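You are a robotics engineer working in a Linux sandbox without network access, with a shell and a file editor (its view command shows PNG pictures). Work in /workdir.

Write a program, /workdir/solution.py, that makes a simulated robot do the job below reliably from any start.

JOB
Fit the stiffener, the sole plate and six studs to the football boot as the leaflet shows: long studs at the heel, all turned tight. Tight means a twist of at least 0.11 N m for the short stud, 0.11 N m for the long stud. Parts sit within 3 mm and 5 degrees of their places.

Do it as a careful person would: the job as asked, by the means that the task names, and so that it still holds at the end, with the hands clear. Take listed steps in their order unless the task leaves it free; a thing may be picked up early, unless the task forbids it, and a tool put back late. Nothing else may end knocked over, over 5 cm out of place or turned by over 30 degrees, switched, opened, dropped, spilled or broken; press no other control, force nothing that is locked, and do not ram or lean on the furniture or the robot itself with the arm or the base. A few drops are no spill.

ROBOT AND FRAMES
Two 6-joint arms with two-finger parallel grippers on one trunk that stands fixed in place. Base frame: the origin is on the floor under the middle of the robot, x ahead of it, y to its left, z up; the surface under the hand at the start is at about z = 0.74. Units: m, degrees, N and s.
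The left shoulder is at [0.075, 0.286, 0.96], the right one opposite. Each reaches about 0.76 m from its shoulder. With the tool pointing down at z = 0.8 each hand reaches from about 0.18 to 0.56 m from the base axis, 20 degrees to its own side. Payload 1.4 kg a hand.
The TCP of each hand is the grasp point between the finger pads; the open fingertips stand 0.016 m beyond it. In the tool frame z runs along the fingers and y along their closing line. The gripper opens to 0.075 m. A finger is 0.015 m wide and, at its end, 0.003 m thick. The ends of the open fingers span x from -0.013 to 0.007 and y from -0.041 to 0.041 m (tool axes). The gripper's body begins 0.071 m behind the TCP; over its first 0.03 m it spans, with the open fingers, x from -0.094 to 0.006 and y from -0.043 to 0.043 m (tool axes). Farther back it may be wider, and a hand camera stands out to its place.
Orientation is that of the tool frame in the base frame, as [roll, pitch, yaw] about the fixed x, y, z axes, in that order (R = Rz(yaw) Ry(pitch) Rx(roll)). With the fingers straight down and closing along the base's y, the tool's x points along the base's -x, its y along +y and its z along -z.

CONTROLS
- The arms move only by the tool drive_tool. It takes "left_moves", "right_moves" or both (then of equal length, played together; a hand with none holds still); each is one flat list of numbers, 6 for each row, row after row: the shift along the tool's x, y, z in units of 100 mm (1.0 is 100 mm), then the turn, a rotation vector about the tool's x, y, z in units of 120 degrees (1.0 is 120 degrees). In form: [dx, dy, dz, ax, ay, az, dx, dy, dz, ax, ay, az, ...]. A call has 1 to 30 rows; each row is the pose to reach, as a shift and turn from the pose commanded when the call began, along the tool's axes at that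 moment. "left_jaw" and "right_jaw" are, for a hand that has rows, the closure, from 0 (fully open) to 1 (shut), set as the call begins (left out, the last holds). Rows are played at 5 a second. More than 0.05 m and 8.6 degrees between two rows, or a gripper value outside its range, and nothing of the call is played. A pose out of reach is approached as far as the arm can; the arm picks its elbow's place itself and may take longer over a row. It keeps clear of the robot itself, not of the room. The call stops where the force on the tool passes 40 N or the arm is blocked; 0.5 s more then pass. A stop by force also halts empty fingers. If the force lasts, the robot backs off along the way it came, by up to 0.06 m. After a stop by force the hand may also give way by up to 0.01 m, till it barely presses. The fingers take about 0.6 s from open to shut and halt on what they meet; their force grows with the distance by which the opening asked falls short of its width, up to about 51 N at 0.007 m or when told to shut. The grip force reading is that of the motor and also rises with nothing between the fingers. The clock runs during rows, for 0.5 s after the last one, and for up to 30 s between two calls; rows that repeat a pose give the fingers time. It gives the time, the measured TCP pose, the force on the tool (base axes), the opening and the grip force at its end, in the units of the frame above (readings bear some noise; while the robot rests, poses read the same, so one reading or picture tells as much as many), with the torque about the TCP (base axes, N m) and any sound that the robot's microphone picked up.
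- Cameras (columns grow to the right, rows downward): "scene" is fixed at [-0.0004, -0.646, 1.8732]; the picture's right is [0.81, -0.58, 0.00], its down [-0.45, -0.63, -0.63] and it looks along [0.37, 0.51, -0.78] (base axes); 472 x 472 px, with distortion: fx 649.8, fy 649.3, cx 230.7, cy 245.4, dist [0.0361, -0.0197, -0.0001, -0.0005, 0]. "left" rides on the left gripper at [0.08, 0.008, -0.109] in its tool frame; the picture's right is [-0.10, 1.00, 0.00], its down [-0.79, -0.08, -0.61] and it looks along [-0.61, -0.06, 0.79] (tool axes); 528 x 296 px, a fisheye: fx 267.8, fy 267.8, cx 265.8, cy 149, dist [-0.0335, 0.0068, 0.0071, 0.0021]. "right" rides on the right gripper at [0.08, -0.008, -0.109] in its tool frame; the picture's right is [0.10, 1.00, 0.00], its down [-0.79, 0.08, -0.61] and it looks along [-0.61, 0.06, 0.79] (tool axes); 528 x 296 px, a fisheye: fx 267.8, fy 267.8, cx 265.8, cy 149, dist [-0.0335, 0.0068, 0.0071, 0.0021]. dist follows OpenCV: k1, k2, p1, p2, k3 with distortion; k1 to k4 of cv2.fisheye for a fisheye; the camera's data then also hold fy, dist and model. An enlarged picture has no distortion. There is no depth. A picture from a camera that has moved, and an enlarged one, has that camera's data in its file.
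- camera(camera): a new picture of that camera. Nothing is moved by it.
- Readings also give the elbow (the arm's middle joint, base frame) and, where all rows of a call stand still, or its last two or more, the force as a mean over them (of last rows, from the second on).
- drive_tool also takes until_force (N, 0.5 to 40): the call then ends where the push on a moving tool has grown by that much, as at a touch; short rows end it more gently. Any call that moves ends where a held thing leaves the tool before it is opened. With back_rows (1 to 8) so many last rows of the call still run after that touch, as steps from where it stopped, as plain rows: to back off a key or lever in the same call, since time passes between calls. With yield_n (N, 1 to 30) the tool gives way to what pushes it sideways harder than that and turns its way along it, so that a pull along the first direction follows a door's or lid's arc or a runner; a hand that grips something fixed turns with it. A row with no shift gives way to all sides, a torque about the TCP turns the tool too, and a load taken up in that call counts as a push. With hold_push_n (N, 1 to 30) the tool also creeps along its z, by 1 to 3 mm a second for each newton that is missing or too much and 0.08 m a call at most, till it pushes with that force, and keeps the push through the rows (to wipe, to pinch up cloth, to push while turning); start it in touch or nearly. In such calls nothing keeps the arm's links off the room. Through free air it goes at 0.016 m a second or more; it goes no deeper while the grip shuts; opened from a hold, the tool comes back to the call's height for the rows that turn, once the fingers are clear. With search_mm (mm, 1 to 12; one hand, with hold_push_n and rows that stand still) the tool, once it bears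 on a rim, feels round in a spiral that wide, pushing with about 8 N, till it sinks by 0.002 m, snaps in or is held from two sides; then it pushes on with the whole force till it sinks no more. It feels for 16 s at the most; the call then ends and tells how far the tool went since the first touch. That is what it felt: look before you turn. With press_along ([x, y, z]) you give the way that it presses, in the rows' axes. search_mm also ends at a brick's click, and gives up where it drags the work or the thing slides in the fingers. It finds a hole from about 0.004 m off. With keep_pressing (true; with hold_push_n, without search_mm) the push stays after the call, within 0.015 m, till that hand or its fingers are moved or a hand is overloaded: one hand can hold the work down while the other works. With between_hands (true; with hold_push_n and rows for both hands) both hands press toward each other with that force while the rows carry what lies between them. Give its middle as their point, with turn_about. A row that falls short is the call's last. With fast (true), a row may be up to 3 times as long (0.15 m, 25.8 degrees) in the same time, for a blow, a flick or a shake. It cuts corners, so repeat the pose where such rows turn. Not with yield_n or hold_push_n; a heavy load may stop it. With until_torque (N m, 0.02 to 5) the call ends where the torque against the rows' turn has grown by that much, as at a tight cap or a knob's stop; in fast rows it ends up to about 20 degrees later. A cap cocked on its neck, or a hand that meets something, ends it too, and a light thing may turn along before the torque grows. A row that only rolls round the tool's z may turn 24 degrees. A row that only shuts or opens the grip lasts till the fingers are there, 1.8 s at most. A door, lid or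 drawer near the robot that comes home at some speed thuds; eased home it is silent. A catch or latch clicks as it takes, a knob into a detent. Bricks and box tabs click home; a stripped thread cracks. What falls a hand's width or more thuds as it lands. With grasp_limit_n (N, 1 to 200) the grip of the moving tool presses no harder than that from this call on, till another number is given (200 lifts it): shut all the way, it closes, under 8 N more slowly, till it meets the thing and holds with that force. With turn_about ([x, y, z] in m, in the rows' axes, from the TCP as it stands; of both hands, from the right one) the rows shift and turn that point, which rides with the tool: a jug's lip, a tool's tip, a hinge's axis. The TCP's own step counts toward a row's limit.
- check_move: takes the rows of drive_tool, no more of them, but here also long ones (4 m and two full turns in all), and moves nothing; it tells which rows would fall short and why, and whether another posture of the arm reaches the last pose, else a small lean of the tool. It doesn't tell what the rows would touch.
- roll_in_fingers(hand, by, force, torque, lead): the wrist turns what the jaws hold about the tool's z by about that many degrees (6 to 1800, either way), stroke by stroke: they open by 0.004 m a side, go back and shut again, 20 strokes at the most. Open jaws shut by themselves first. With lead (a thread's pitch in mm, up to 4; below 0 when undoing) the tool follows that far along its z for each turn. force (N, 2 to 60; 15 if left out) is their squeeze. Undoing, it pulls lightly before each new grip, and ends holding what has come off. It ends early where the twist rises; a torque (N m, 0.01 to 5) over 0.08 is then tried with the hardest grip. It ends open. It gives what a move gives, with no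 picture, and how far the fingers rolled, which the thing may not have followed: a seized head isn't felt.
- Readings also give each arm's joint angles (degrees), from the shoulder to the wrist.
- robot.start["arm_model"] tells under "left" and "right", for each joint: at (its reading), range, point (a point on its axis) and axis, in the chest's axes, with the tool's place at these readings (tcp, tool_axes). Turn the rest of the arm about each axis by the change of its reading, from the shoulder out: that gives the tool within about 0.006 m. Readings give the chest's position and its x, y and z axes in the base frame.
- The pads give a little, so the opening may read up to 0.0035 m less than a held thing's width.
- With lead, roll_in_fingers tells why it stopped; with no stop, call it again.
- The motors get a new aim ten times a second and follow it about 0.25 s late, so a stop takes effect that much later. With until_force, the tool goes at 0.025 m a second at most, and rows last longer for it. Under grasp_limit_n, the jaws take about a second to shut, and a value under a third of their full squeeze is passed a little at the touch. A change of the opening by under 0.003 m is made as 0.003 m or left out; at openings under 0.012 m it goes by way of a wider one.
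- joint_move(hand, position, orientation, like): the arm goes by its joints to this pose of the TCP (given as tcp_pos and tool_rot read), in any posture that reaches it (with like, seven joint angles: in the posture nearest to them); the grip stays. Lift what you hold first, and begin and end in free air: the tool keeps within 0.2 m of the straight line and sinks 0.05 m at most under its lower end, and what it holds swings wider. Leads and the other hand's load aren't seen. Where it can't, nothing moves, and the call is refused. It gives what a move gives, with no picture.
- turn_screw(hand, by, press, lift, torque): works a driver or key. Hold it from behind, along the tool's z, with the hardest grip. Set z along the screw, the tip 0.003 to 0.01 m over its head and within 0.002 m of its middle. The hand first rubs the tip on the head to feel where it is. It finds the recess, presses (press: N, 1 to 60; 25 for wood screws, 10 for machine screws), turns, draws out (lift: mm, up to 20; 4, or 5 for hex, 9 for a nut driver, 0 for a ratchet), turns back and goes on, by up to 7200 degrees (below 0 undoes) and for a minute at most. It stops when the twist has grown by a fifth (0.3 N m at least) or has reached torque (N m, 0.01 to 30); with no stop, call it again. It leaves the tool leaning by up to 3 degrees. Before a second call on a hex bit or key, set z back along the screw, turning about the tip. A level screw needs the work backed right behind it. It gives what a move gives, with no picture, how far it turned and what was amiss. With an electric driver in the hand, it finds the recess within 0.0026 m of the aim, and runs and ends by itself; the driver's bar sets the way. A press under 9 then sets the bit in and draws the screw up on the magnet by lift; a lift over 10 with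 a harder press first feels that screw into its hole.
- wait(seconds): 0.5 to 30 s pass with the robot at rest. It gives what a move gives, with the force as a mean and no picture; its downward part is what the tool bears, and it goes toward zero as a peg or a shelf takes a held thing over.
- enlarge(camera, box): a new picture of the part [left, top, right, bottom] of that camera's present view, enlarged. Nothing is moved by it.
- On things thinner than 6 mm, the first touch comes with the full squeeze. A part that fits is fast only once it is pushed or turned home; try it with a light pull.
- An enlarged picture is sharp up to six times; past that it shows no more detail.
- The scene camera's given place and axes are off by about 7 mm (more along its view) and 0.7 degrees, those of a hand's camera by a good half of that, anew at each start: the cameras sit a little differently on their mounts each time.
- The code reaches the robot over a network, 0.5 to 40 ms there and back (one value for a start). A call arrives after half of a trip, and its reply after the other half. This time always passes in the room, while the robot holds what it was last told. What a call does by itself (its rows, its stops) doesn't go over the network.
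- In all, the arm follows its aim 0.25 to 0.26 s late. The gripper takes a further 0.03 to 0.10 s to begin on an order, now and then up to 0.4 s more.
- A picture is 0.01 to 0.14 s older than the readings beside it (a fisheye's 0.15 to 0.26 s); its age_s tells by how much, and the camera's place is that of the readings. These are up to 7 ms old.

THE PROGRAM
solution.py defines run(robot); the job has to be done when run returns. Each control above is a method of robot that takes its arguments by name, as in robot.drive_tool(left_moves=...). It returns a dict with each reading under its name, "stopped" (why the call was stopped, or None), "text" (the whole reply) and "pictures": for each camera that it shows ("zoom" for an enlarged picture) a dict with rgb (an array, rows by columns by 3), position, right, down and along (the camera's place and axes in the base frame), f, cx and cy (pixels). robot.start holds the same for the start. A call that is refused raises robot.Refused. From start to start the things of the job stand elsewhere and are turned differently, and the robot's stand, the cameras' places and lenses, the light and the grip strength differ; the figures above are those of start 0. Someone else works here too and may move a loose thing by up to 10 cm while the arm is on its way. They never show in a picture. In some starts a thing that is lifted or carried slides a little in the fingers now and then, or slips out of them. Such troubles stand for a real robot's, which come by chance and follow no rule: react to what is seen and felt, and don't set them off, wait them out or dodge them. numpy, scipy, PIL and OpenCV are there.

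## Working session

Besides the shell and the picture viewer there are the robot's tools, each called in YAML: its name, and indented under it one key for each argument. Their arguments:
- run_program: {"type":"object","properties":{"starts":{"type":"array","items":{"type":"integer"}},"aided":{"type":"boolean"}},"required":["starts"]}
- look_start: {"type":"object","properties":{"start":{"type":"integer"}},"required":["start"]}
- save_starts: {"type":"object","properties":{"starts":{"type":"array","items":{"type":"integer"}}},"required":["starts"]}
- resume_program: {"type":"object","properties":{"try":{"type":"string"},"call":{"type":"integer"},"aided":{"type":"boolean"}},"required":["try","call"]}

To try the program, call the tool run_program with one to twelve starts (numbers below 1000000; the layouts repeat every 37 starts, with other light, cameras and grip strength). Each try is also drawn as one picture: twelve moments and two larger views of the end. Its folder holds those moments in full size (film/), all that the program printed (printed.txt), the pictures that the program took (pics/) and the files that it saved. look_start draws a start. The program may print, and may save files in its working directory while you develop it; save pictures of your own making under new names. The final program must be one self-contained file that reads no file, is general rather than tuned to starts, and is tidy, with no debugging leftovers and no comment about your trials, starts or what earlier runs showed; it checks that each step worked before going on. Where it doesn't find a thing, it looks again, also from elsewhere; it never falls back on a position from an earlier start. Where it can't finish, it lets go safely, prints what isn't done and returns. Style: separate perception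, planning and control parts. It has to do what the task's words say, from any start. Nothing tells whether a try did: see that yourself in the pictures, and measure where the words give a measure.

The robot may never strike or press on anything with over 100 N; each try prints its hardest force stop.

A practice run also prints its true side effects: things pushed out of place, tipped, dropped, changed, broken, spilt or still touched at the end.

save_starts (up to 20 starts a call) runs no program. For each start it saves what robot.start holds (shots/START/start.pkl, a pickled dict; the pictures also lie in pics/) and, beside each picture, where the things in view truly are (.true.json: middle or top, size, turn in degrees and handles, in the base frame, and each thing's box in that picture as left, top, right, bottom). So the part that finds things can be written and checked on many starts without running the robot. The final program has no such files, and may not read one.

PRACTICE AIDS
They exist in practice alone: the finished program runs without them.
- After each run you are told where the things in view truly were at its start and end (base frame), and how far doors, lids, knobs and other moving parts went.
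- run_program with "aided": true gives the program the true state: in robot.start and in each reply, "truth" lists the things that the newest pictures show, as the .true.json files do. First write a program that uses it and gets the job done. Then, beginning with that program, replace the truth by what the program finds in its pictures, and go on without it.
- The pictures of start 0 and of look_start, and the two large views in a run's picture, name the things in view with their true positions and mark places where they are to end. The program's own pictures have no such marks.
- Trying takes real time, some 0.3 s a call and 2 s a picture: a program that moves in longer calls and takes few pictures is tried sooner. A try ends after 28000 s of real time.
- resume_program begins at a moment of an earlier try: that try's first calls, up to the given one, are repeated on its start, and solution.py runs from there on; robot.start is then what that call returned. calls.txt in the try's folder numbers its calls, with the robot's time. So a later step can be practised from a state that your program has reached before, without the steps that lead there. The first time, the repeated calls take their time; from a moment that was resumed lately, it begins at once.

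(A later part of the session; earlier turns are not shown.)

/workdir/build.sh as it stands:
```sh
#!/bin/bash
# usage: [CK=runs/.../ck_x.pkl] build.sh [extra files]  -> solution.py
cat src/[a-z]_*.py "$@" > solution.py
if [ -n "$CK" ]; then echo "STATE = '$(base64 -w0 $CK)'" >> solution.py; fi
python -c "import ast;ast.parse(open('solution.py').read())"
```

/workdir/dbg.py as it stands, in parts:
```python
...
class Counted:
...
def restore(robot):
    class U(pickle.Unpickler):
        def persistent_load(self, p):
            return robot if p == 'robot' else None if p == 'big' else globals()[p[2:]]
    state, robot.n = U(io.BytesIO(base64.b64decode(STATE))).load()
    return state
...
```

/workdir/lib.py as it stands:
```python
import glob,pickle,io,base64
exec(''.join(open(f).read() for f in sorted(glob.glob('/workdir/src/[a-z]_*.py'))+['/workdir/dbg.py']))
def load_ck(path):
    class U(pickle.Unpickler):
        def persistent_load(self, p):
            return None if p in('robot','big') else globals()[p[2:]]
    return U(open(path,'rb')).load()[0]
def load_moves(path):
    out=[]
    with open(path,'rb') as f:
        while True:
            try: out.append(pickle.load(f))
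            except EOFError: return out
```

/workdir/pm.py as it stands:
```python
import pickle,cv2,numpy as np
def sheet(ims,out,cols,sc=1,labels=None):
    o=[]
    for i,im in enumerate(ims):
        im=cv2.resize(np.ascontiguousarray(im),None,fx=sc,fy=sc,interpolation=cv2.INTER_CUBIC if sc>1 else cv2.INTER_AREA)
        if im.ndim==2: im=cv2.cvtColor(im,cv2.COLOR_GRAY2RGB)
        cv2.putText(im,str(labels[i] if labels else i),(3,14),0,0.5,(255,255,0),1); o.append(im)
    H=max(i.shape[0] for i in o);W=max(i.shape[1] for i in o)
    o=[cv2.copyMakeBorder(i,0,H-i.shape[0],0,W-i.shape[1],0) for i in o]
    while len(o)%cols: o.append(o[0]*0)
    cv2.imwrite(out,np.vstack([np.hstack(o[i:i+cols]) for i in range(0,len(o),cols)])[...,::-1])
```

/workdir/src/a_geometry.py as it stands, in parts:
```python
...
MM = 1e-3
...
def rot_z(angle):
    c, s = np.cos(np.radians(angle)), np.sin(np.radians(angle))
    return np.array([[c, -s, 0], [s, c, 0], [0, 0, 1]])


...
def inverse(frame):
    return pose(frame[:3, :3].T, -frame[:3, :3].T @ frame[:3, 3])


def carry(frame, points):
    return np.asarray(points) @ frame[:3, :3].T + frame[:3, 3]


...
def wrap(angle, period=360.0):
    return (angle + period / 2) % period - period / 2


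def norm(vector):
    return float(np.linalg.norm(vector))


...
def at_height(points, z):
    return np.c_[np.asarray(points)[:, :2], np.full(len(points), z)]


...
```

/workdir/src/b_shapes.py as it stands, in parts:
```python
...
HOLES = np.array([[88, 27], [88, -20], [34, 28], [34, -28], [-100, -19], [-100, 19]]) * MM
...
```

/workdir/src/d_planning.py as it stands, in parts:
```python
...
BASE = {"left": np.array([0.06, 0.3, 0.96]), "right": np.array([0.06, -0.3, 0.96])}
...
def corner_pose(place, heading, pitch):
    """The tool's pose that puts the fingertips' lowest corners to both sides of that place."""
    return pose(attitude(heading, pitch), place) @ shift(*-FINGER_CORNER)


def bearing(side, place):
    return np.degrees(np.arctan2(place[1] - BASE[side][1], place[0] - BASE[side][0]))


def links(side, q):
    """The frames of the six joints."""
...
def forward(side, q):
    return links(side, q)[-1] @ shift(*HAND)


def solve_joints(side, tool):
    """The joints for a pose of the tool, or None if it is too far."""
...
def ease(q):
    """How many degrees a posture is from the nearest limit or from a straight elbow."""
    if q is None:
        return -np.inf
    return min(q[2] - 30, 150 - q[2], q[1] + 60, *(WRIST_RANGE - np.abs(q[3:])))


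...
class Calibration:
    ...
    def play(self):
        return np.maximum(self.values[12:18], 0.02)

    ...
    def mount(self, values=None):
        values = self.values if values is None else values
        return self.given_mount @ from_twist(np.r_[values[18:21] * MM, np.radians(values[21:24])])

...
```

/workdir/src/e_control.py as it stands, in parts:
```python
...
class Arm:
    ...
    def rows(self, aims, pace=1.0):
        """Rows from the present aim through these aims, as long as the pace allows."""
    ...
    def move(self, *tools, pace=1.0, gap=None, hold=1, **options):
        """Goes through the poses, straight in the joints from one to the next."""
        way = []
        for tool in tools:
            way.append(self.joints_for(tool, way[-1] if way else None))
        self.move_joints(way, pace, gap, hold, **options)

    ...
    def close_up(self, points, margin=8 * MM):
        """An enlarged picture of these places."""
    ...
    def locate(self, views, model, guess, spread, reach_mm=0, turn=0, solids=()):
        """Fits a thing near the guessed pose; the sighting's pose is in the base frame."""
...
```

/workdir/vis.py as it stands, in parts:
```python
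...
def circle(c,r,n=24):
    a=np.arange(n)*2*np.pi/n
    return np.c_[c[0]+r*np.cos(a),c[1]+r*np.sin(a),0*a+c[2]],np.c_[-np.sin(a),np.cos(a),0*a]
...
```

View /workdir/v/a.png

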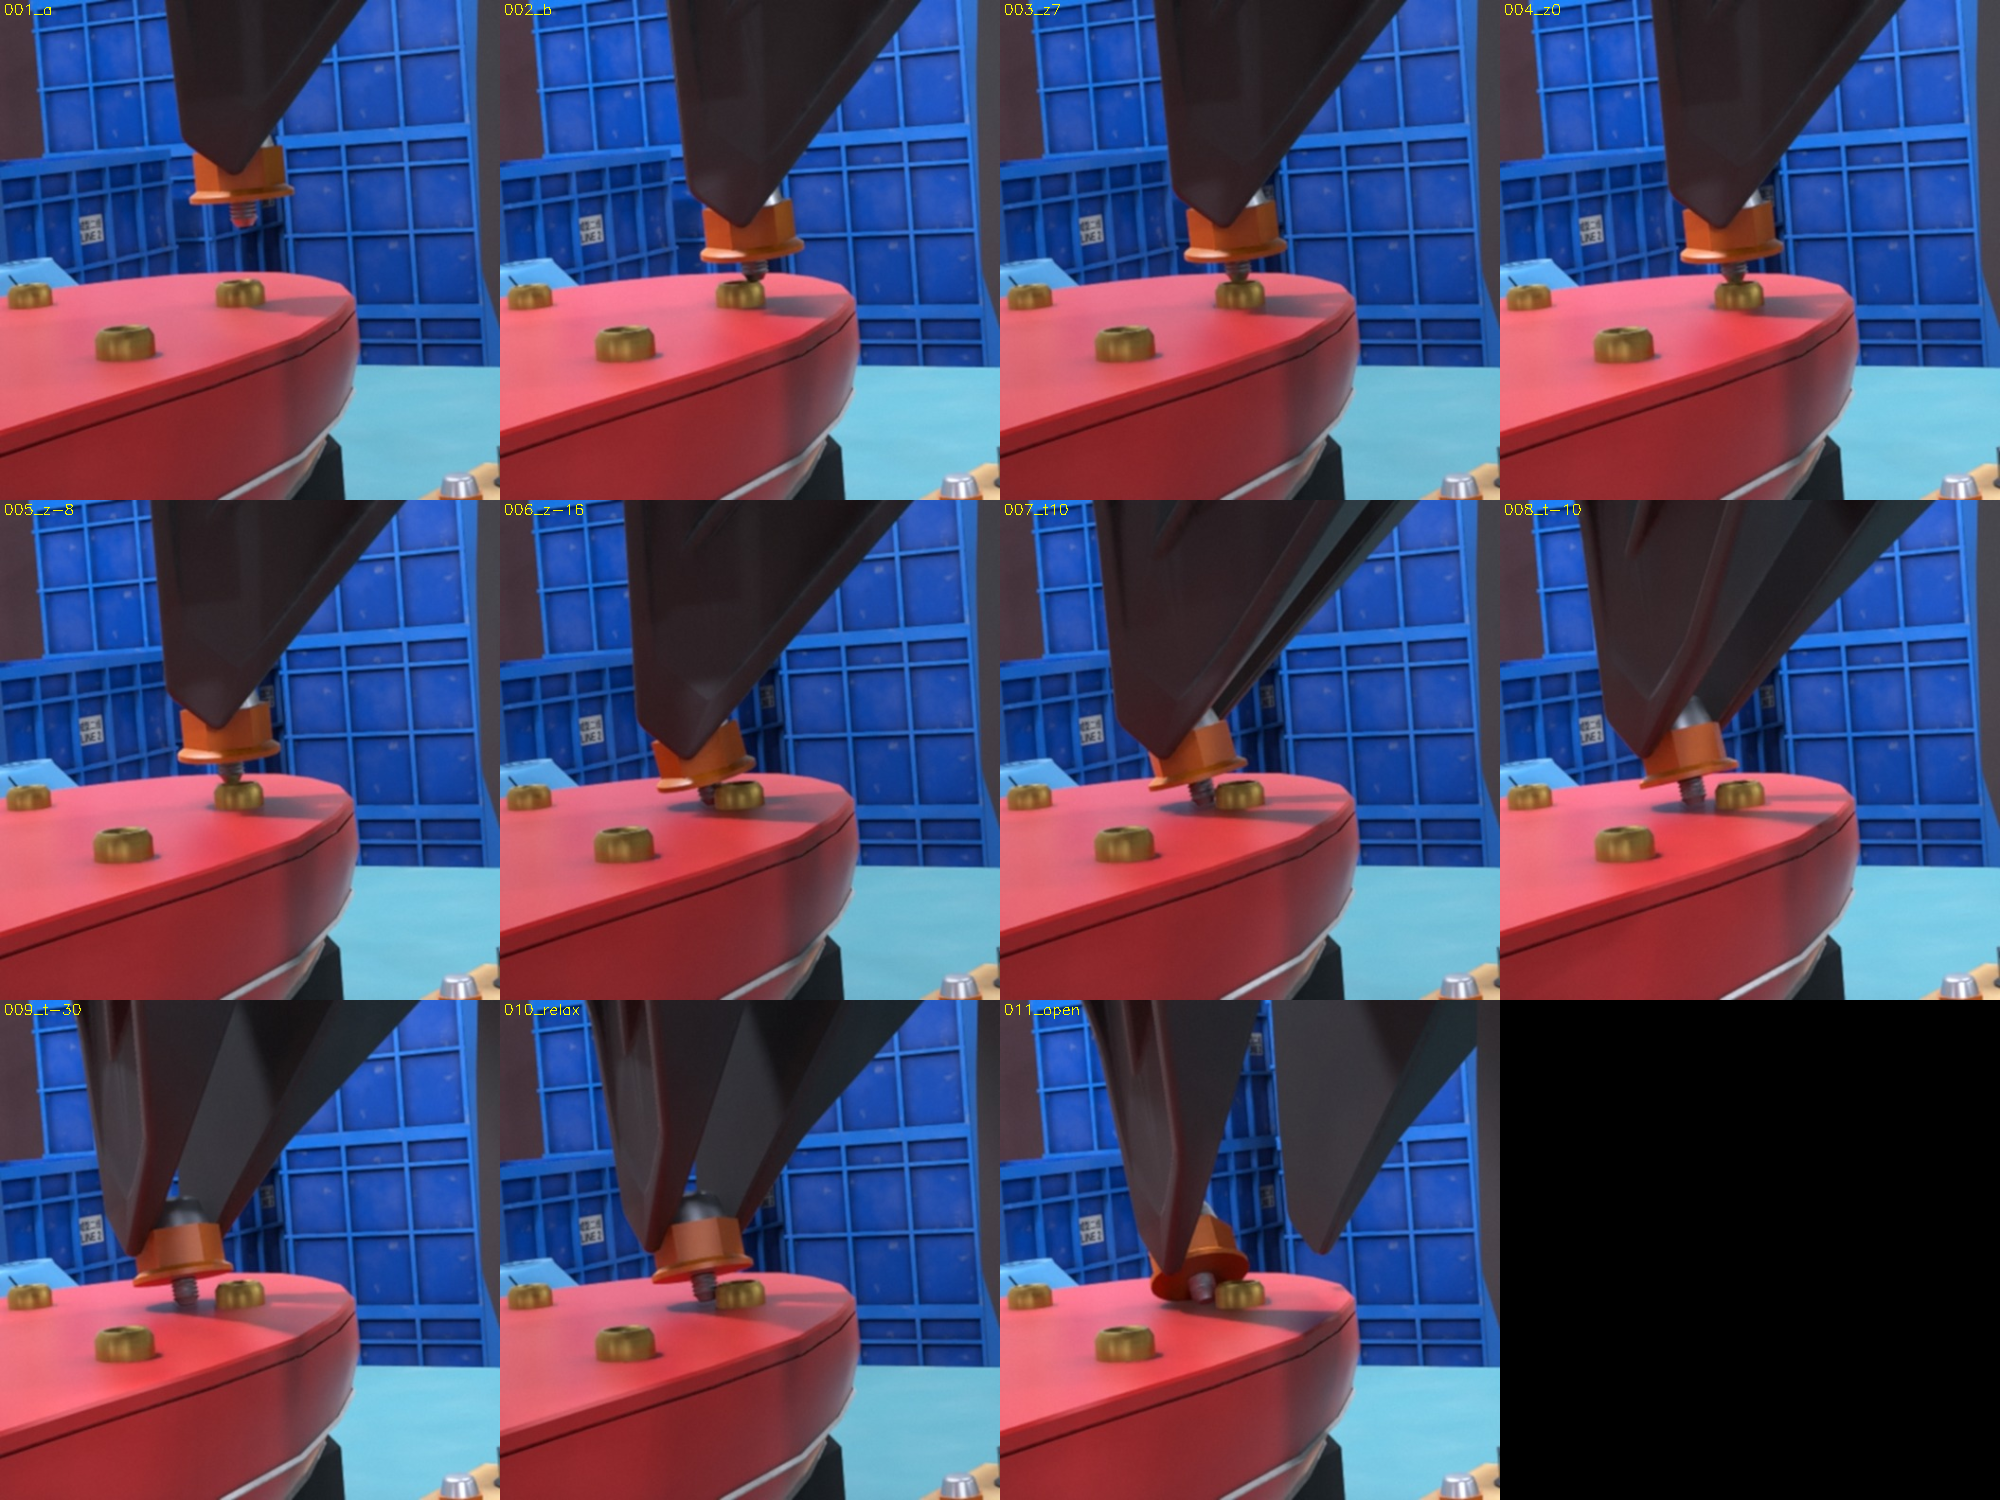

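```bash
cd /workdir; cat > exp5.py <<'E'

def run(robot):
    robot = Counted(robot); arms = restore(robot); a = arms['right']
    boot = a.calibration.boot(); place = carry(boot, [.04, 0, .045])
    a.move(corner_pose(place + [0, 0, .03], 30, 40), corner_pose(place, 30, 40))
    rec = []
    def look(j):
        views = [a.close_up(carry(boot, np.vstack([at_height(HOLES[:4], 0), [[-.04, 0, 0]]])), 10 * MM)]
        s = a.locate(views, boot_model, boot, (6, 6, 6, 2, 2, 2), 4)
        rec.append(dict(j=j, aim=a.aim.copy(), q=a.q.copy(), seen=inverse(a.camera) @ s.pose, support=s.support, info=s.information, force=a.force, moment=a.moment))
    base = a.q + a.rest
    a.play(a.rows([base])); look(-1)
    for j, amp in ((0, 1.2), (3, 3.0), (4, 2.4), (1, 2.4), (2, 2.4)):
        for k in list(range(1, 7)) + list(range(5, -7, -1)) + list(range(-5, 1)):
            aim = base.copy(); aim[j] += amp * k / 6
            a.play([aim]); look(j)
    pickle.dump(rec, open('rec.pkl', 'wb'))
E
CK=runs/015_start1/ck_cal.pkl ./build.sh dbg.py common.py exp5.py
```

```text
(no output)
```

resume_program:
  try: "runs/015_start1"
  call: 60

```text
start 1: the program ran to its end; ended at 165 s after 243 calls; force stops 0; side effects: none; picture: runs/018_start1/film.png
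truly, at the start (base frame, m): stiffener middle [0.495, 0.224, 0.746], turned -111.0 degrees; sole plate middle [0.362, 0.278, 0.746], turned -75.0 degrees; short stud middle [0.51, -0.268, 0.763], turned -97.0 degrees; short stud middle [0.499, -0.367, 0.763], turned -97.0 degrees; short stud middle [0.56, -0.274, 0.763], turned -97.0 degrees; short stud middle [0.554, -0.323, 0.763], turned -97.0 degrees; long stud middle [0.505, -0.317, 0.765], turned -97.0 degrees; long stud middle [0.548, -0.373, 0.765], turned -97.0 degrees
truly, at the end (base frame, m): stiffener middle [0.495, 0.224, 0.746], turned -111.0 degrees; sole plate middle [0.362, 0.278, 0.746], turned -75.0 degrees; short stud middle [0.51, -0.268, 0.763], turned -97.0 degrees; short stud middle [0.499, -0.367, 0.763], turned -97.0 degrees; short stud middle [0.56, -0.274, 0.763], turned -97.0 degrees; short stud middle [0.554, -0.323, 0.763], turned -97.0 degrees; long stud middle [0.505, -0.317, 0.765], turned -97.0 degrees; long stud middle [0.548, -0.373, 0.765], turned -97.0 degrees; leaflet middle [0.81, -0.075, 0.873], turned -101.0 degrees; stud block middle [0.529, -0.32, 0.749], turned -97.0 degrees
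```

```bash
cd /workdir; cat > plot.py <<'E'
import cv2,numpy as np
def panel(series,title,w=480,h=360):
    im=np.full((h,w,3),255,np.uint8)
    X=np.concatenate([np.asarray(s[0],float) for s in series]);Y=np.concatenate([np.asarray(s[1],float) for s in series])
    x0,x1,y0,y1=X.min(),X.max()+1e-9,Y.min(),Y.max()+1e-9
    P=lambda x,y:(int(45+(x-x0)/(x1-x0)*(w-55)),int(h-25-(y-y0)/(y1-y0)*(h-50)))
    for t in np.linspace(0,1,5):
        cv2.line(im,P(x0,y0+t*(y1-y0)),P(x1,y0+t*(y1-y0)),(225,225,225)); cv2.putText(im,'%.2f'%(y0+t*(y1-y0)),(0,P(x0,y0+t*(y1-y0))[1]+4),0,.4,(0,0,0))
        cv2.line(im,P(x0+t*(x1-x0),y0),P(x0+t*(x1-x0),y1),(225,225,225)); cv2.putText(im,'%.2f'%(x0+t*(x1-x0)),(P(x0+t*(x1-x0),y0)[0]-25,h-8),0,.4,(0,0,0))
    for k,s in enumerate(series):
        c=[(200,0,0),(0,0,220),(0,150,0),(0,140,220),(160,0,160),(90,90,90)][k%6]; pts=[P(x,y) for x,y in zip(s[0],s[1])]
        if len(s)<3: cv2.polylines(im,[np.array(pts)],False,c,1,cv2.LINE_AA)
        for p in pts: cv2.circle(im,p,2,c,-1)
    cv2.putText(im,title,(50,15),0,.5,(0,0,0)); return im
def save(panels,cols,out='v/a.png'):
    while len(panels)%cols: panels.append(panels[0]*0+255)
    cv2.imwrite(out,np.vstack([np.hstack(panels[i:i+cols]) for i in range(0,len(panels),cols)]))
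E
cat > an12.py <<'E'
from lib import *
import plot
c=load_ck('runs/015_start1/ck_cal.pkl')['right'].calibration
R=pickle.load(open('runs/018_start1/rec.pkl','rb'))
for r in R: r['true']=solve_joints('right',c.boot()@inverse(r['seen'])@inverse(c.mount()))
print(np.min([r['support'] for r in R]))
P=[]
for j in (0,3,4,1,2):
    I=[i for i,r in enumerate(R) if r['j']==j]; I=[I[0]-1]+I
    aim=np.array([R[i]['aim'][j] for i in I]);q=np.array([R[i]['q'][j] for i in I]);t=np.array([R[i]['true'][j] for i in I])
    P.append(plot.panel([(aim-aim[0],q-q[0]),(aim-aim[0],t-t[0])],'joint %d: read (blue), true (red) vs aim; aim0-q0 %.2f'%(j+1,aim[0]-q[0]),600,380))
    P.append(plot.panel([(aim-q,q-t)],'read-true vs aim-read',600,380))
    P.append(plot.panel([(np.arange(len(I)),[R[i]['true'][k]-R[I[0]]['true'][k] for i in I]) for k in range(6) if k!=j],'others true',600,380))
plot.save(P,3)
E
python an12.py
```

```text
0.09045226130653267
```

View /workdir/v/a.png

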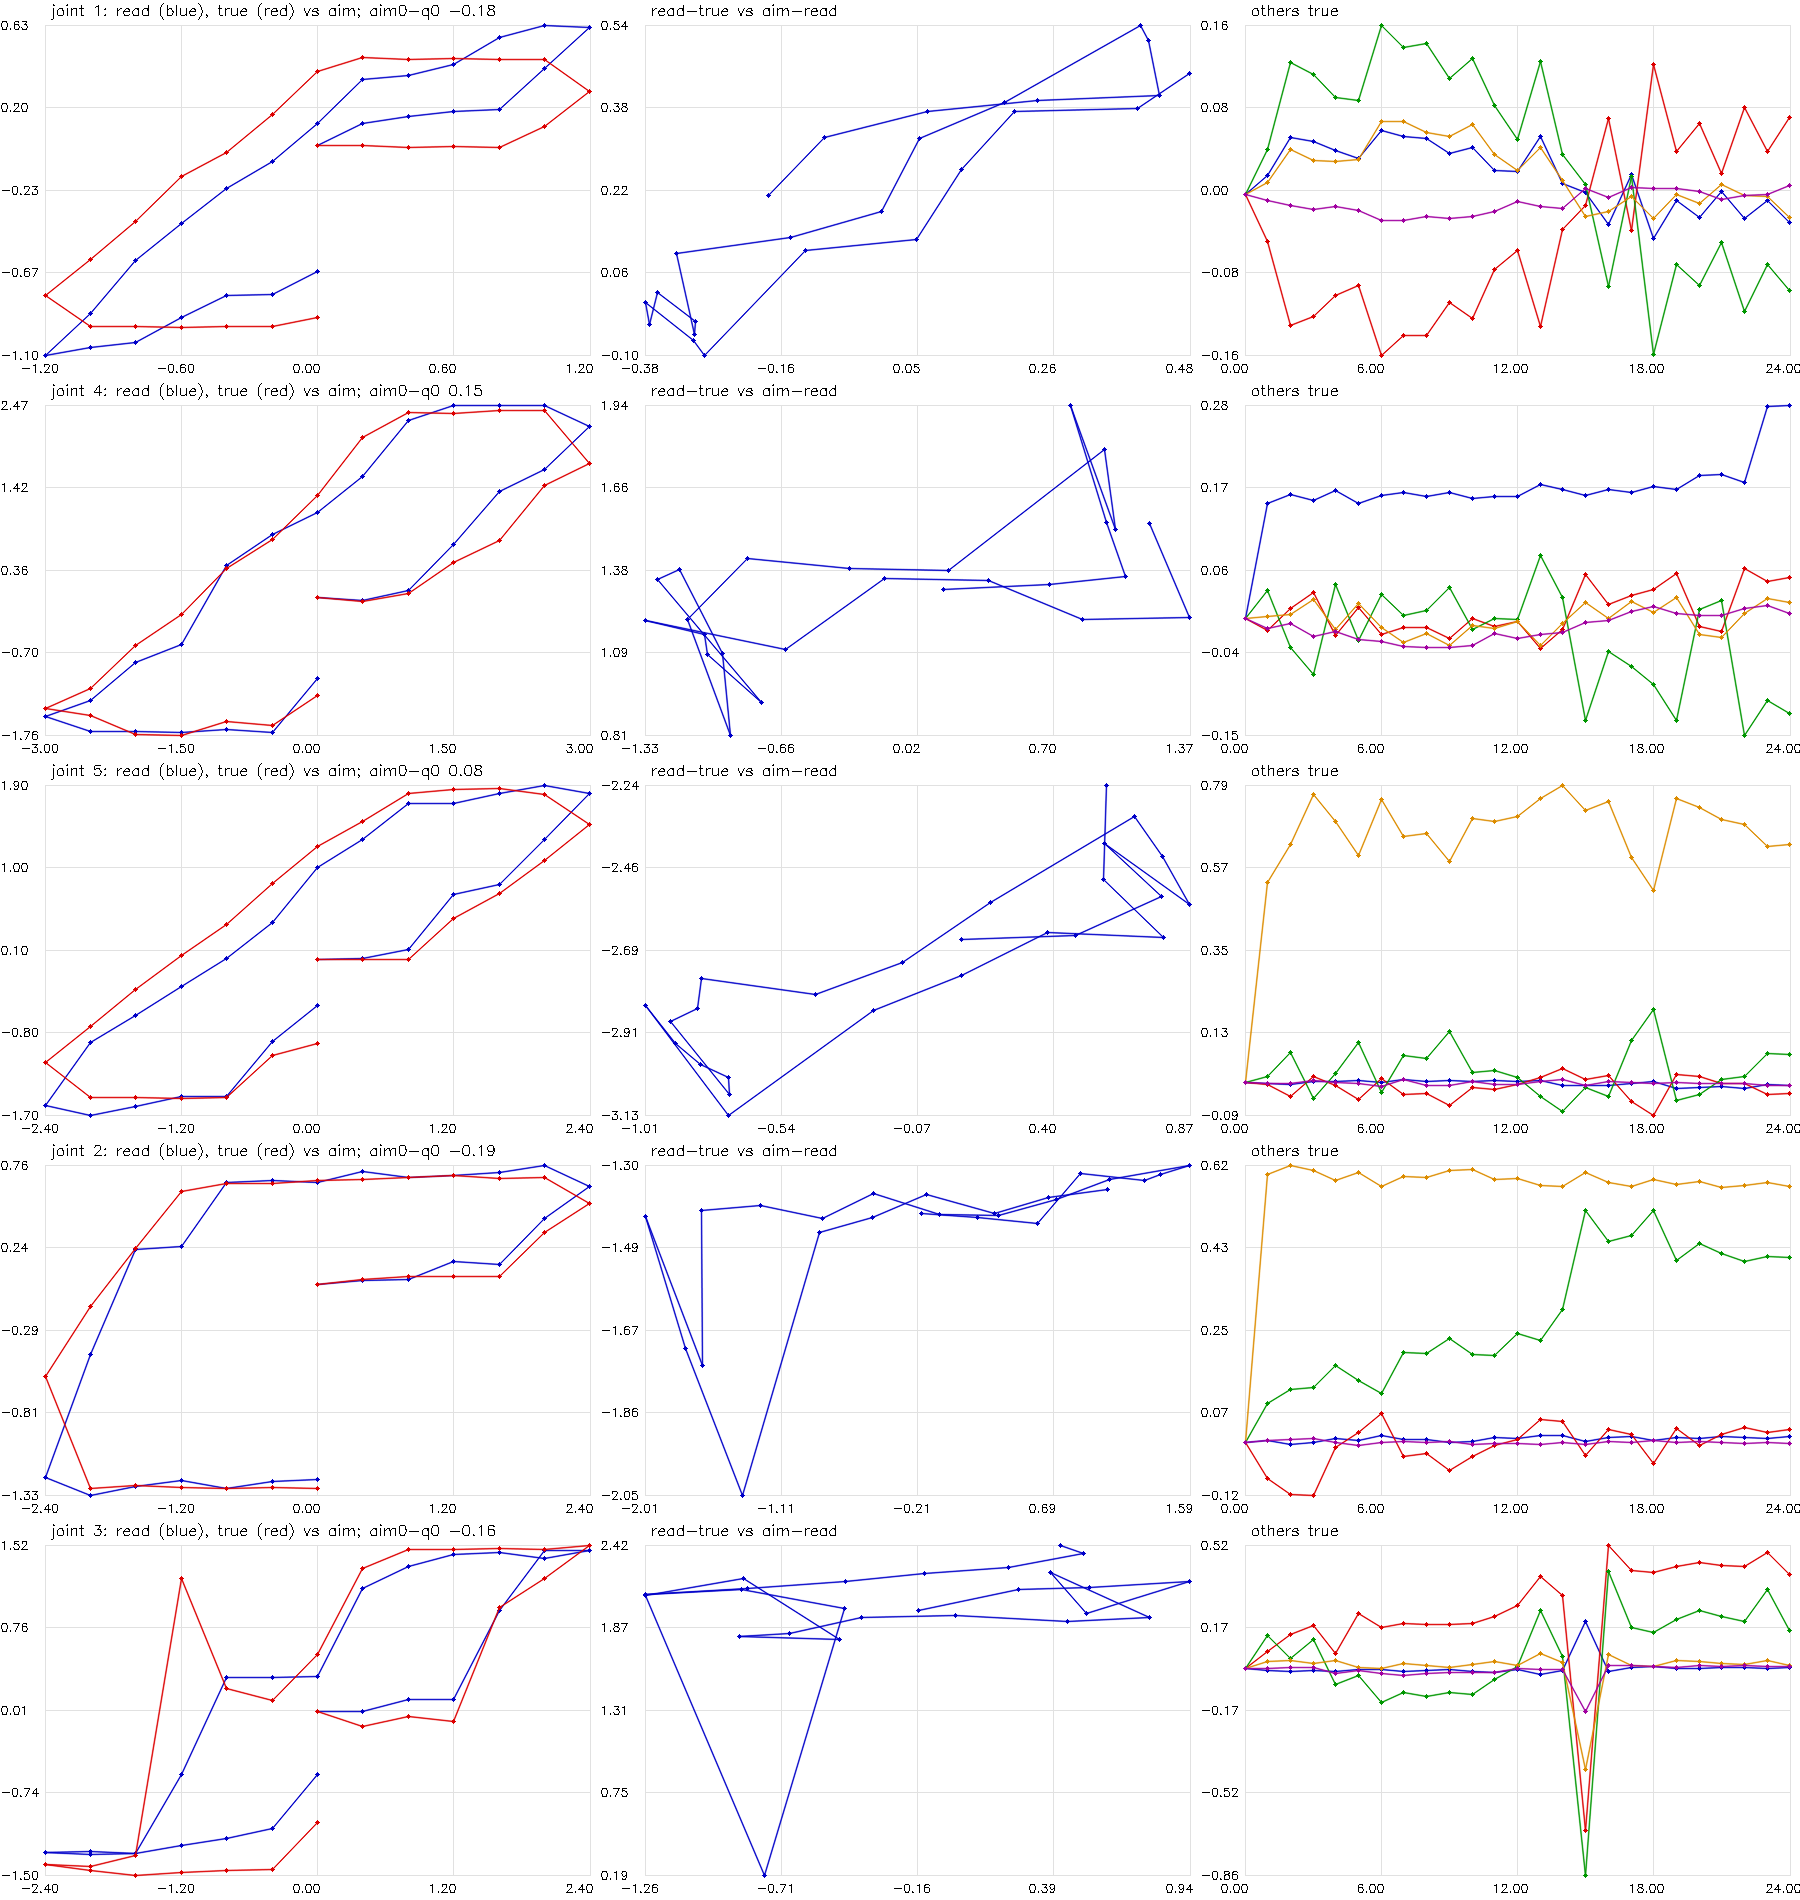

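```bash
cd /workdir; cat > an13.py <<'E'
from lib import *
import plot
R=pickle.load(open('runs/018_start1/rec.pkl','rb'))
def jac(side,q):
    F=links(side,q); p=forward(side,q)[:3,3]
    ax=[f[:3,k] for f,k in zip(F,(2,1,1,1,2,2))]
    return np.array([np.r_[np.cross(a,p-f[:3,3]),a] for a,f in zip(ax,F)]).T
T=np.array([-jac('right',r['q']).T@np.r_[r['force'],r['moment']] for r in R]); D=np.array([r['aim']-r['q'] for r in R])
P=[]
for j in range(6):
    k=np.polyfit(np.radians(D[:,j]),T[:,j],1); print(j,k)
    P.append(plot.panel([(D[:,j],T[:,j])],'joint %d torque vs aim-q'%(j+1)))
M=[m for r in ('015','016','017') for m in load_moves(glob.glob('runs/%s*/moves.pkl'%r)[0]) if m['side']=='right']
T=np.array([-jac('right',m['q']).T@np.r_[m['force'],m['moment']] for m in M]); D=np.array([m['aims'][-1]-m['q'] for m in M])
for j in range(6):
    k=np.polyfit(np.radians(D[:,j]),T[:,j],1); print(j,k)
    P.append(plot.panel([(D[:,j],T[:,j],0)],'joint %d torque vs aim-q'%(j+1)))
plot.save(P,3)
E
python an13.py
```

```text
0 [57.49 -0.06]
1 [16.7  -0.18]
2 [64.08 -0.09]
3 [ 2.61 -0.21]
4 [5.84 0.05]
5 [2.16 0.01]
0 [65.25  0.09]
1 [33.32  0.11]
2 [88.91  0.12]
3 [-18.94  -0.1 ]
4 [9.12 0.02]
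5 [5.47 0.03]
```

View /workdir/v/a.png

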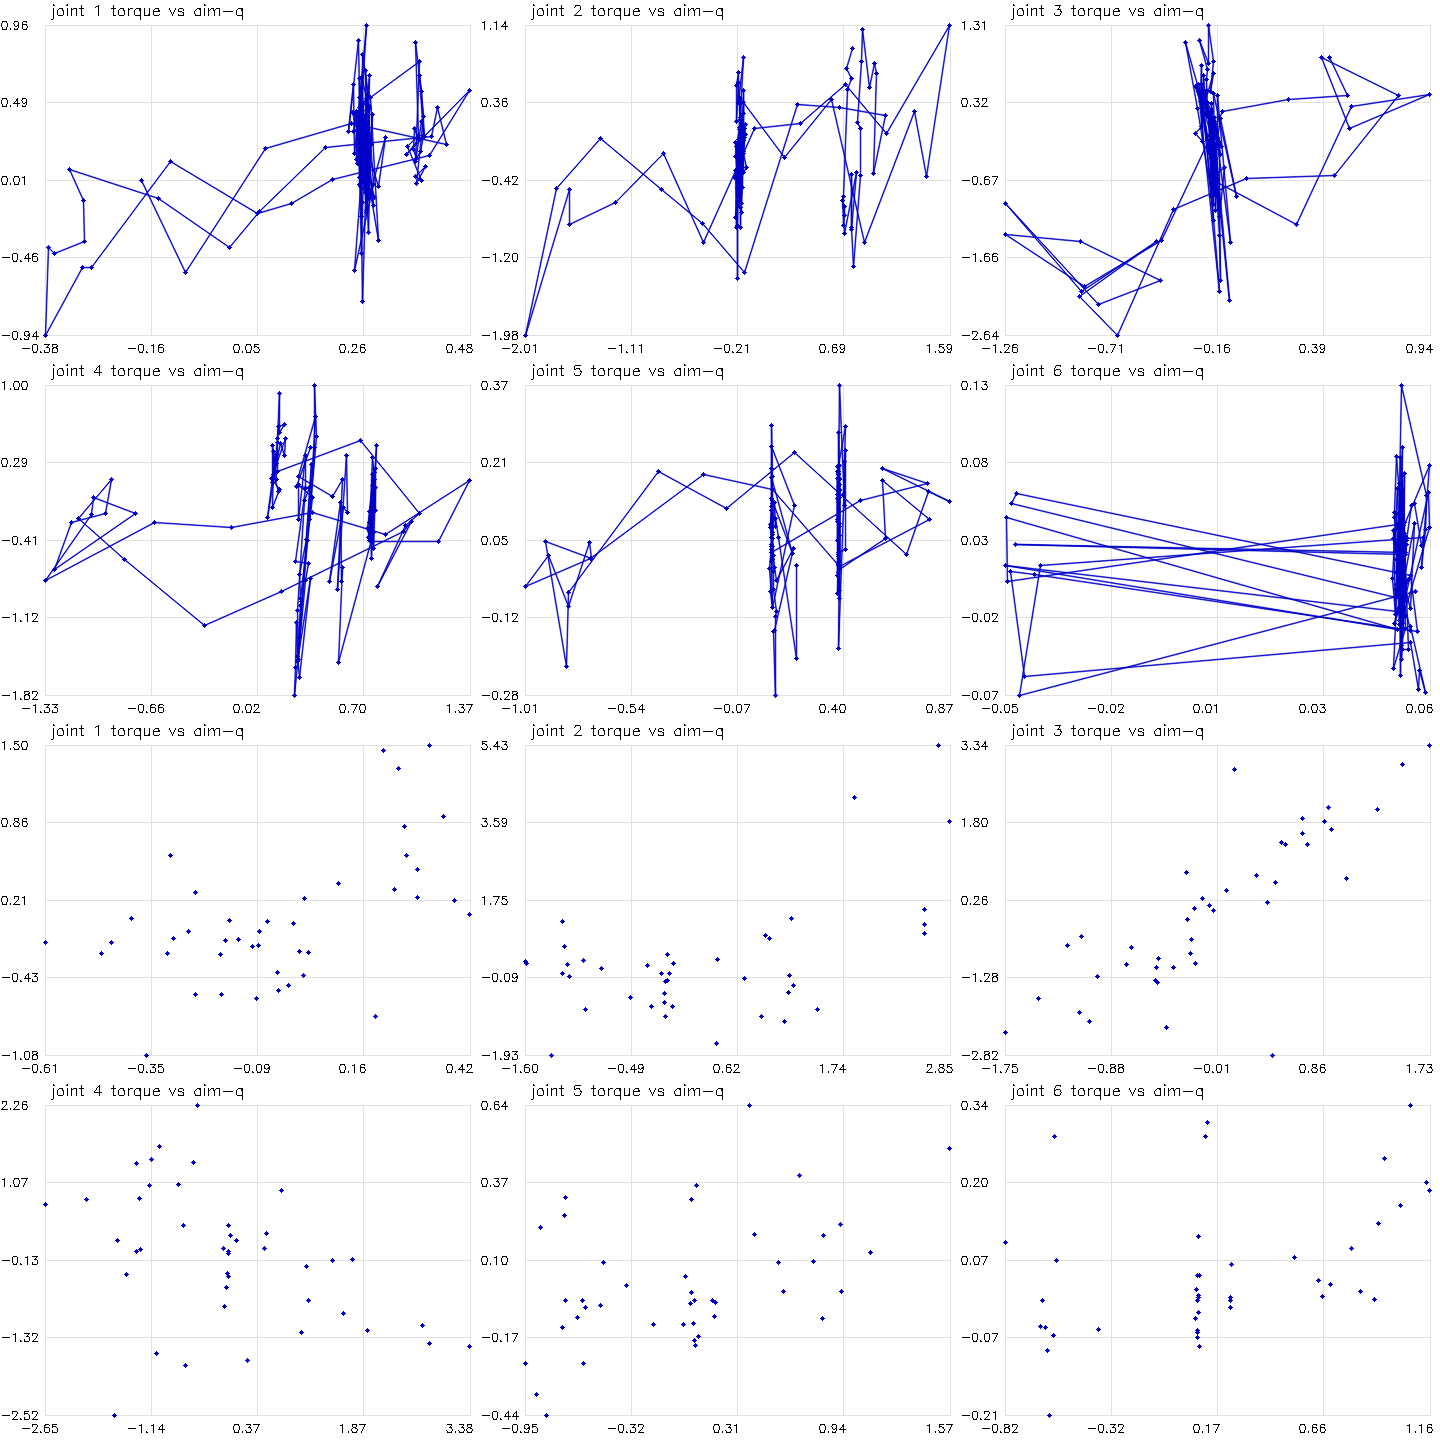

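```bash
cd /workdir; cat > an14.py <<'E'
from lib import *
import json,os
L={}
for s in range(37):
    T=[]
    for f in glob.glob('shots/%d/pics/*.true.json'%s): T+=json.load(open(f))['things']
    L[s]={t['name']:t for t in T}
pickle.dump(L,open('layouts.pkl','wb'))
for s in range(37):
    st=L[s].get('stiffener'); pl=L[s].get('sole plate'); bl=L[s].get('stud block')
    if not st: print(s,'no stiffener'); continue
    c=np.array(st['centre']); b=bearing('left',c); d=norm(c[:2]-BASE['left'][:2])
    best=None
    for th in range(0,90,5):
        for sg in (-1,1):
          for flip in (0,180):
            for off in (-.02,0,.02):
                p=c+rot_z(st['yaw'])@[off,0,0]; p[2]=.744
                for pitch in (40,44,48):
                    q=solve_joints('left',corner_pose(p,st['yaw']+flip+sg*th,pitch))
                    if q is not None and q[2]>=45 and ease(q)>2 and best is None: best=(th,flip,off,pitch,q.round())
    print(s,'stiff',c[:2],st['yaw'],'d %.3f rel %.0f'%(d,wrap(st['yaw']-b,180)),'| plate',pl and pl['centre'][:2],pl and pl['yaw'],'|',best)
E
python an14.py
```

```text
0 stiff [0.66 0.28] -58.0 d 0.603 rel -56 | plate [0.46, 0.34] -82.0 | (0, 0, -0.02, 48, array([  9.,  73.,  46.,  38., -43.,  58.]))
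1 stiff [0.49 0.22] -111.0 d 0.442 rel 79 | plate [0.362, 0.278] -75.0 | (0, 180, -0.02, 40, array([-18.,  50.,  88.,  39.,  40., -86.]))
2 stiff [0.57 0.26] -93.0 d 0.513 rel -89 | plate [0.428, 0.278] -82.0 | (5, 180, -0.02, 40, array([-11.,  70.,  47.,  65.,  40., -93.]))
3 stiff [0.67 0.19] -79.0 d 0.616 rel -68 | plate [0.412, 0.257] -75.0 | (20, 0, -0.02, 48, array([ -1.,  72.,  49.,  29., -39.,  47.]))
4 stiff [0.56 0.26] -128.0 d 0.497 rel 56 | plate [0.397, 0.315] -92.0 | (0, 180, -0.02, 40, array([-10.,  52.,  84.,  22.,  35., -56.]))
5 stiff [0.65 0.33] -83.0 d 0.590 rel -86 | plate [0.454, 0.279] -84.0 | (30, 0, -0.02, 48, array([ 14.,  72.,  49.,  36., -43.,  58.]))
6 stiff [0.57 0.19] -98.0 d 0.525 rel -86 | plate [0.439, 0.285] -77.0 | (5, 0, 0.02, 40, array([ -5.,  71.,  46.,  61., -40.,  87.]))
7 stiff [0.55 0.34] -112.0 d 0.490 rel 63 | plate [0.401, 0.257] -85.0 | (0, 180, -0.02, 40, array([ -1.,  53.,  83.,  28.,  37., -64.]))
8 stiff [0.71 0.3 ] -94.0 d 0.649 rel 86 | plate [0.421, 0.273] -79.0 | (55, 180, -0.02, 48, array([ -3.,  74.,  48.,  16.,  25., -24.]))
9 stiff [0.62 0.19] -101.0 d 0.573 rel -90 | plate [0.376, 0.23] -85.0 | (25, 180, -0.02, 48, array([-19.,  71.,  49.,  42.,  45., -66.]))
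10 stiff [0.54 0.31] -94.0 d 0.479 rel 85 | plate [0.391, 0.196] -113.0 | (0, 0, -0.02, 40, array([ 12.,  71.,  47.,  76., -38., 111.]))
11 stiff [0.66 0.21] -107.0 d 0.604 rel 82 | plate [0.394, 0.275] -88.0 | (30, 180, -0.02, 48, array([-15.,  71.,  51.,  27.,  39., -47.]))
12 stiff [0.56 0.26] -120.0 d 0.507 rel 65 | plate [0.411, 0.323] -67.0 | (0, 180, -0.02, 40, array([-11.,  57.,  74.,  33.,  37., -66.]))
13 stiff [0.66 0.29] -120.0 d 0.598 rel 61 | plate [0.456, 0.281] -92.0 | (5, 180, 0, 48, array([-10.,  73.,  46.,  35.,  42., -55.]))
14 stiff [0.65 0.28] -72.0 d 0.586 rel -70 | plate [0.375, 0.227] -104.0 | (10, 0, -0.02, 48, array([  9.,  72.,  47.,  41., -45.,  63.]))
15 no stiffener
16 stiff [0.67 0.32] -74.0 d 0.611 rel -76 | plate [0.375, 0.257] -79.0 | (25, 0, -0.02, 48, array([ 12.,  74.,  45.,  33., -41.,  51.]))
17 stiff [0.7  0.25] -114.0 d 0.642 rel 70 | plate [0.478, 0.3] -102.0 | (35, 180, 0, 48, array([-10.,  74.,  47.,  19.,  29., -31.]))
18 stiff [0.6 0.3] -96.0 d 0.540 rel 84 | plate [0.462, 0.28] -115.0 | (10, 180, -0.02, 40, array([ -6.,  70.,  48.,  54.,  39., -77.]))
19 stiff [0.6 0.2] -78.0 d 0.546 rel -68 | plate [0.426, 0.332] -109.0 | (0, 0, -0.02, 40, array([ -0.,  67.,  54.,  49., -39.,  74.]))
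20 stiff [0.6  0.19] -106.0 d 0.549 rel 86 | plate [0.452, 0.31] -68.0 | (15, 180, -0.02, 40, array([-18.,  70.,  47.,  52.,  39., -73.]))
21 stiff [0.56 0.31] -108.0 d 0.503 rel 71 | plate [0.432, 0.203] -103.0 | (0, 180, -0.02, 40, array([ -5.,  59.,  71.,  40.,  39., -73.]))
22 stiff [0.65 0.29] -105.0 d 0.588 rel 76 | plate [0.492, 0.318] -80.0 | (20, 180, -0.02, 44, array([ -7.,  72.,  47.,  37.,  38., -54.]))
23 stiff [0.64 0.22] -72.0 d 0.588 rel -64 | plate [0.424, 0.234] -114.0 | (5, 0, -0.02, 44, array([  2.,  72.,  45.,  43., -40.,  62.]))
24 stiff [0.7 0.3] -117.0 d 0.639 rel 63 | plate [0.458, 0.272] -103.0 | (25, 180, 0, 48, array([ -6.,  74.,  46.,  21.,  31., -33.]))
25 stiff [0.74 0.27] -101.0 d 0.677 rel 82 | plate [0.506, 0.331] -89.0 | (85, 180, 0.02, 48, array([-4., 76., 45., 11., -2.,  1.]))
26 stiff [0.56 0.28] -109.0 d 0.496 rel 74 | plate [0.425, 0.299] -105.0 | (0, 180, -0.02, 40, array([-10.,  58.,  71.,  43.,  39., -78.]))
27 stiff [0.52 0.22] -98.0 d 0.470 rel -88 | plate [0.412, 0.314] -97.0 | (0, 0, -0.02, 40, array([  2.,  62.,  63.,  63., -39., 103.]))
28 stiff [0.58 0.29] -76.0 d 0.520 rel -75 | plate [0.39, 0.186] -70.0 | (0, 0, -0.02, 40, array([ 10.,  65.,  57.,  54., -40.,  85.]))
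29 stiff [0.64 0.29] -124.0 d 0.582 rel 57 | plate [0.483, 0.286] -82.0 | (0, 180, -0.02, 44, array([ -7.,  73.,  45.,  38.,  38., -54.]))
30 stiff [0.57 0.34] -75.0 d 0.507 rel -79 | plate [0.382, 0.299] -64.0 | (0, 0, -0.02, 40, array([ 15.,  65.,  57.,  58., -40.,  90.]))
31 stiff [0.63 0.31] -84.0 d 0.566 rel -85 | plate [0.466, 0.276] -107.0 | (20, 0, 0, 44, array([ 10.,  72.,  45.,  48., -42.,  69.]))
32 stiff [0.58 0.3 ] -107.0 d 0.523 rel 73 | plate [0.389, 0.283] -112.0 | (0, 180, -0.02, 40, array([ -6.,  65.,  58.,  48.,  39., -76.]))
33 stiff [0.61 0.31] -71.0 d 0.552 rel -72 | plate [0.373, 0.293] -80.0 | (5, 0, -0.02, 40, array([ 11.,  69.,  51.,  50., -39.,  73.]))
34 stiff [0.57 0.34] -127.0 d 0.508 rel 48 | plate [0.39, 0.169] -117.0 | (0, 180, -0.02, 40, array([ -0.,  52.,  86.,  16.,  31., -46.]))
35 stiff [0.67 0.31] -78.0 d 0.605 rel -79 | plate [0.448, 0.287] -71.0 | (25, 0, 0, 48, array([  9.,  73.,  45.,  34., -41.,  52.]))
36 stiff [0.52 0.28] -123.0 d 0.461 rel 59 | plate [0.382, 0.214] -103.0 | (0, 180, -0.02, 40, array([ -9.,  46.,  96.,  19.,  36., -59.]))
```

```bash
cd /workdir; cat > an15.py <<'E'
from lib import *
from pm import sheet
L=pickle.load(open('layouts.pkl','rb'))
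for n in ('leaflet','shoe last','stud block'):
    A=np.array([[*L[s][n]['centre'],L[s][n]['yaw'],*L[s][n]['size']] for s in L if n in L[s]]); print(n,len(A),A.min(0),A.max(0))
print({k for s in L for k in L[s]})
ims=[]
for s in (0,5,9,15,25,33):
    st=pickle.load(open('shots/%d/start.pkl'%s,'rb'))
    ims+=[st['pictures'][c]['rgb'][::-1,::-1] for c in('left','right')]
sheet(ims,'v/a.png',4,.95)
E
python an15.py
```

```text
Traceback (most recent call last):
  File "/workdir/an15.py", line 5, in <module>
    A=np.array([[*L[s][n]['centre'],L[s][n]['yaw'],*L[s][n]['size']] for s in L if n in L[s]]); print(n,len(A),A.min(0),A.max(0))
                                                                                                               ~~~~~^^^
ValueError: zero-size array to reduction operation minimum which has no identity
```

View /workdir/v/a.png

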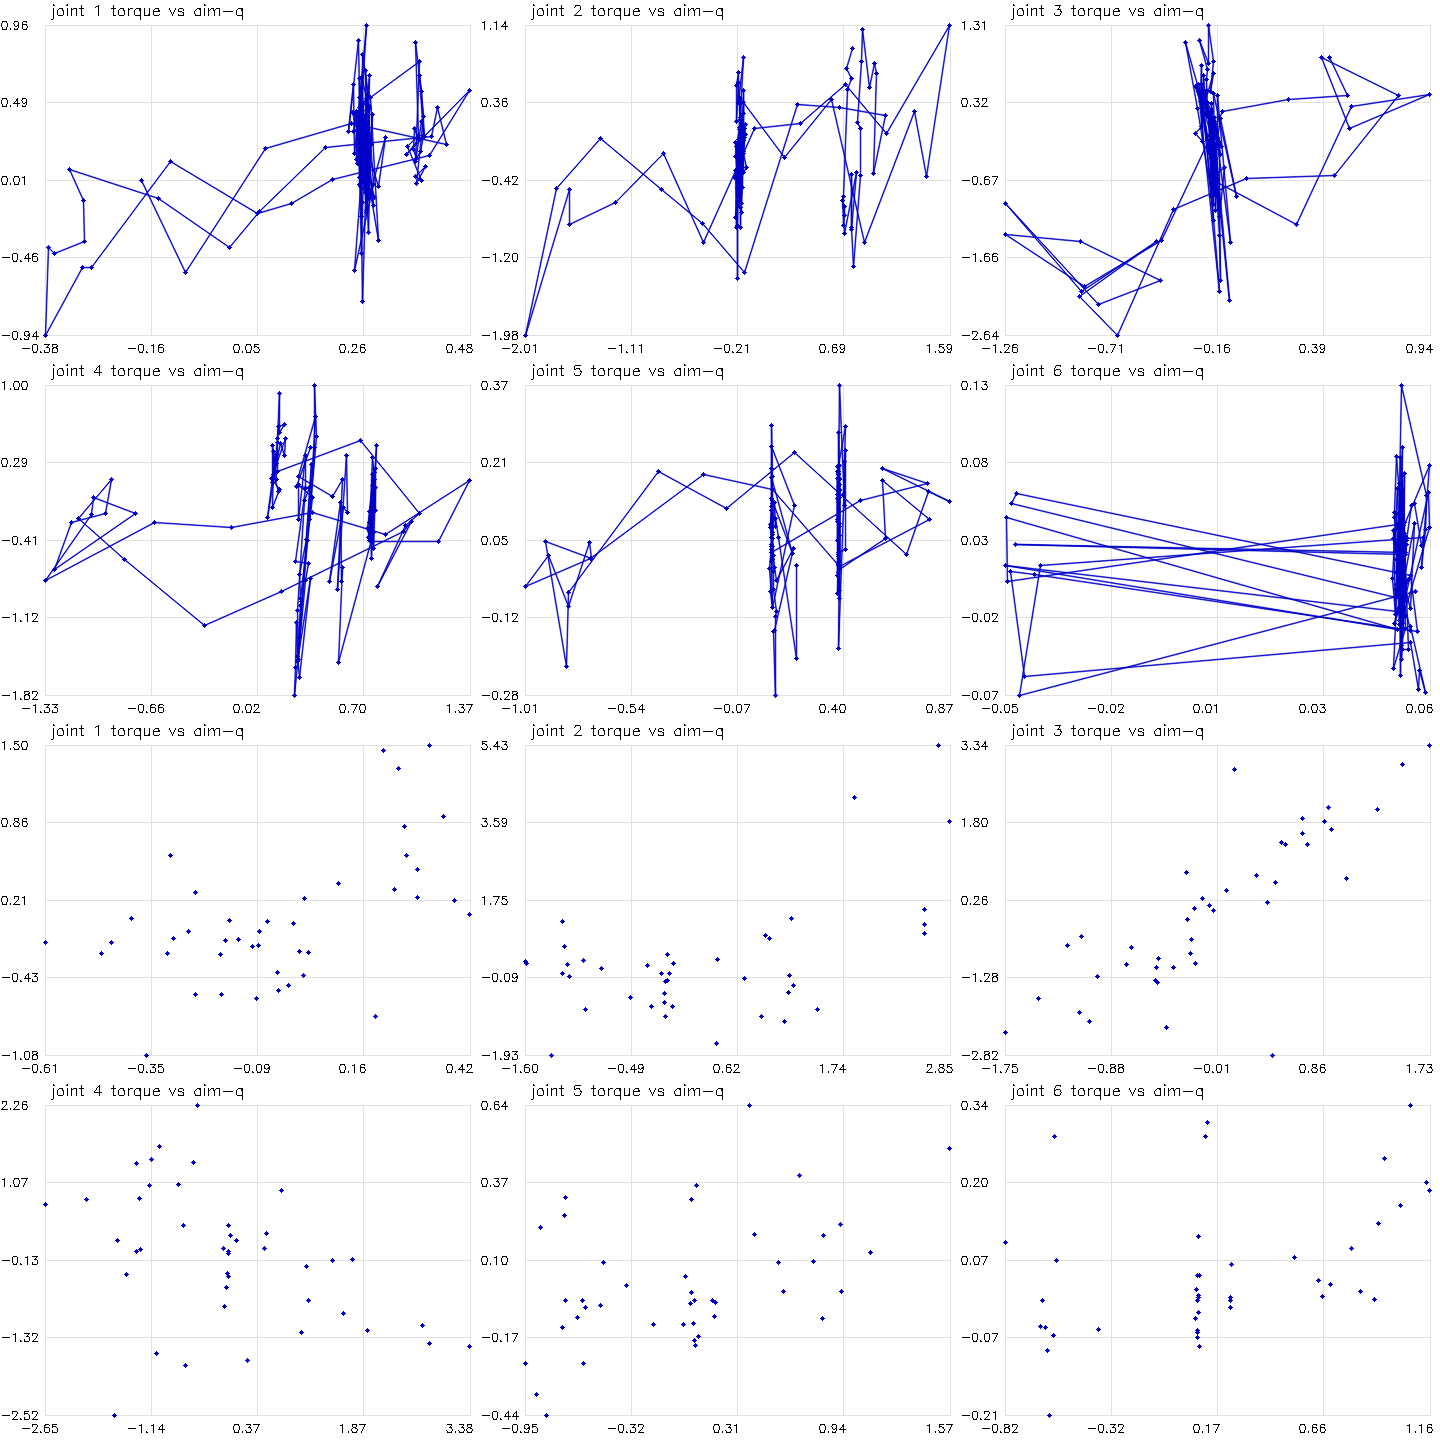

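```bash
cd /workdir; sed -i "s/('leaflet','shoe last','stud block')/('stud block',)/" an15.py; python an15.py; grep -h -o "leaflet middle [^;]*" runs/009*/printed.txt | head
```

```text
stud block 33 [   0.38   -0.31    0.75 -123.      0.15    0.1     0.02] [  0.54  -0.15   0.75 -51.     0.15   0.1    0.02]
{'stiffener', 'short stud', 'sole plate', 'long stud', 'stud block'}
```

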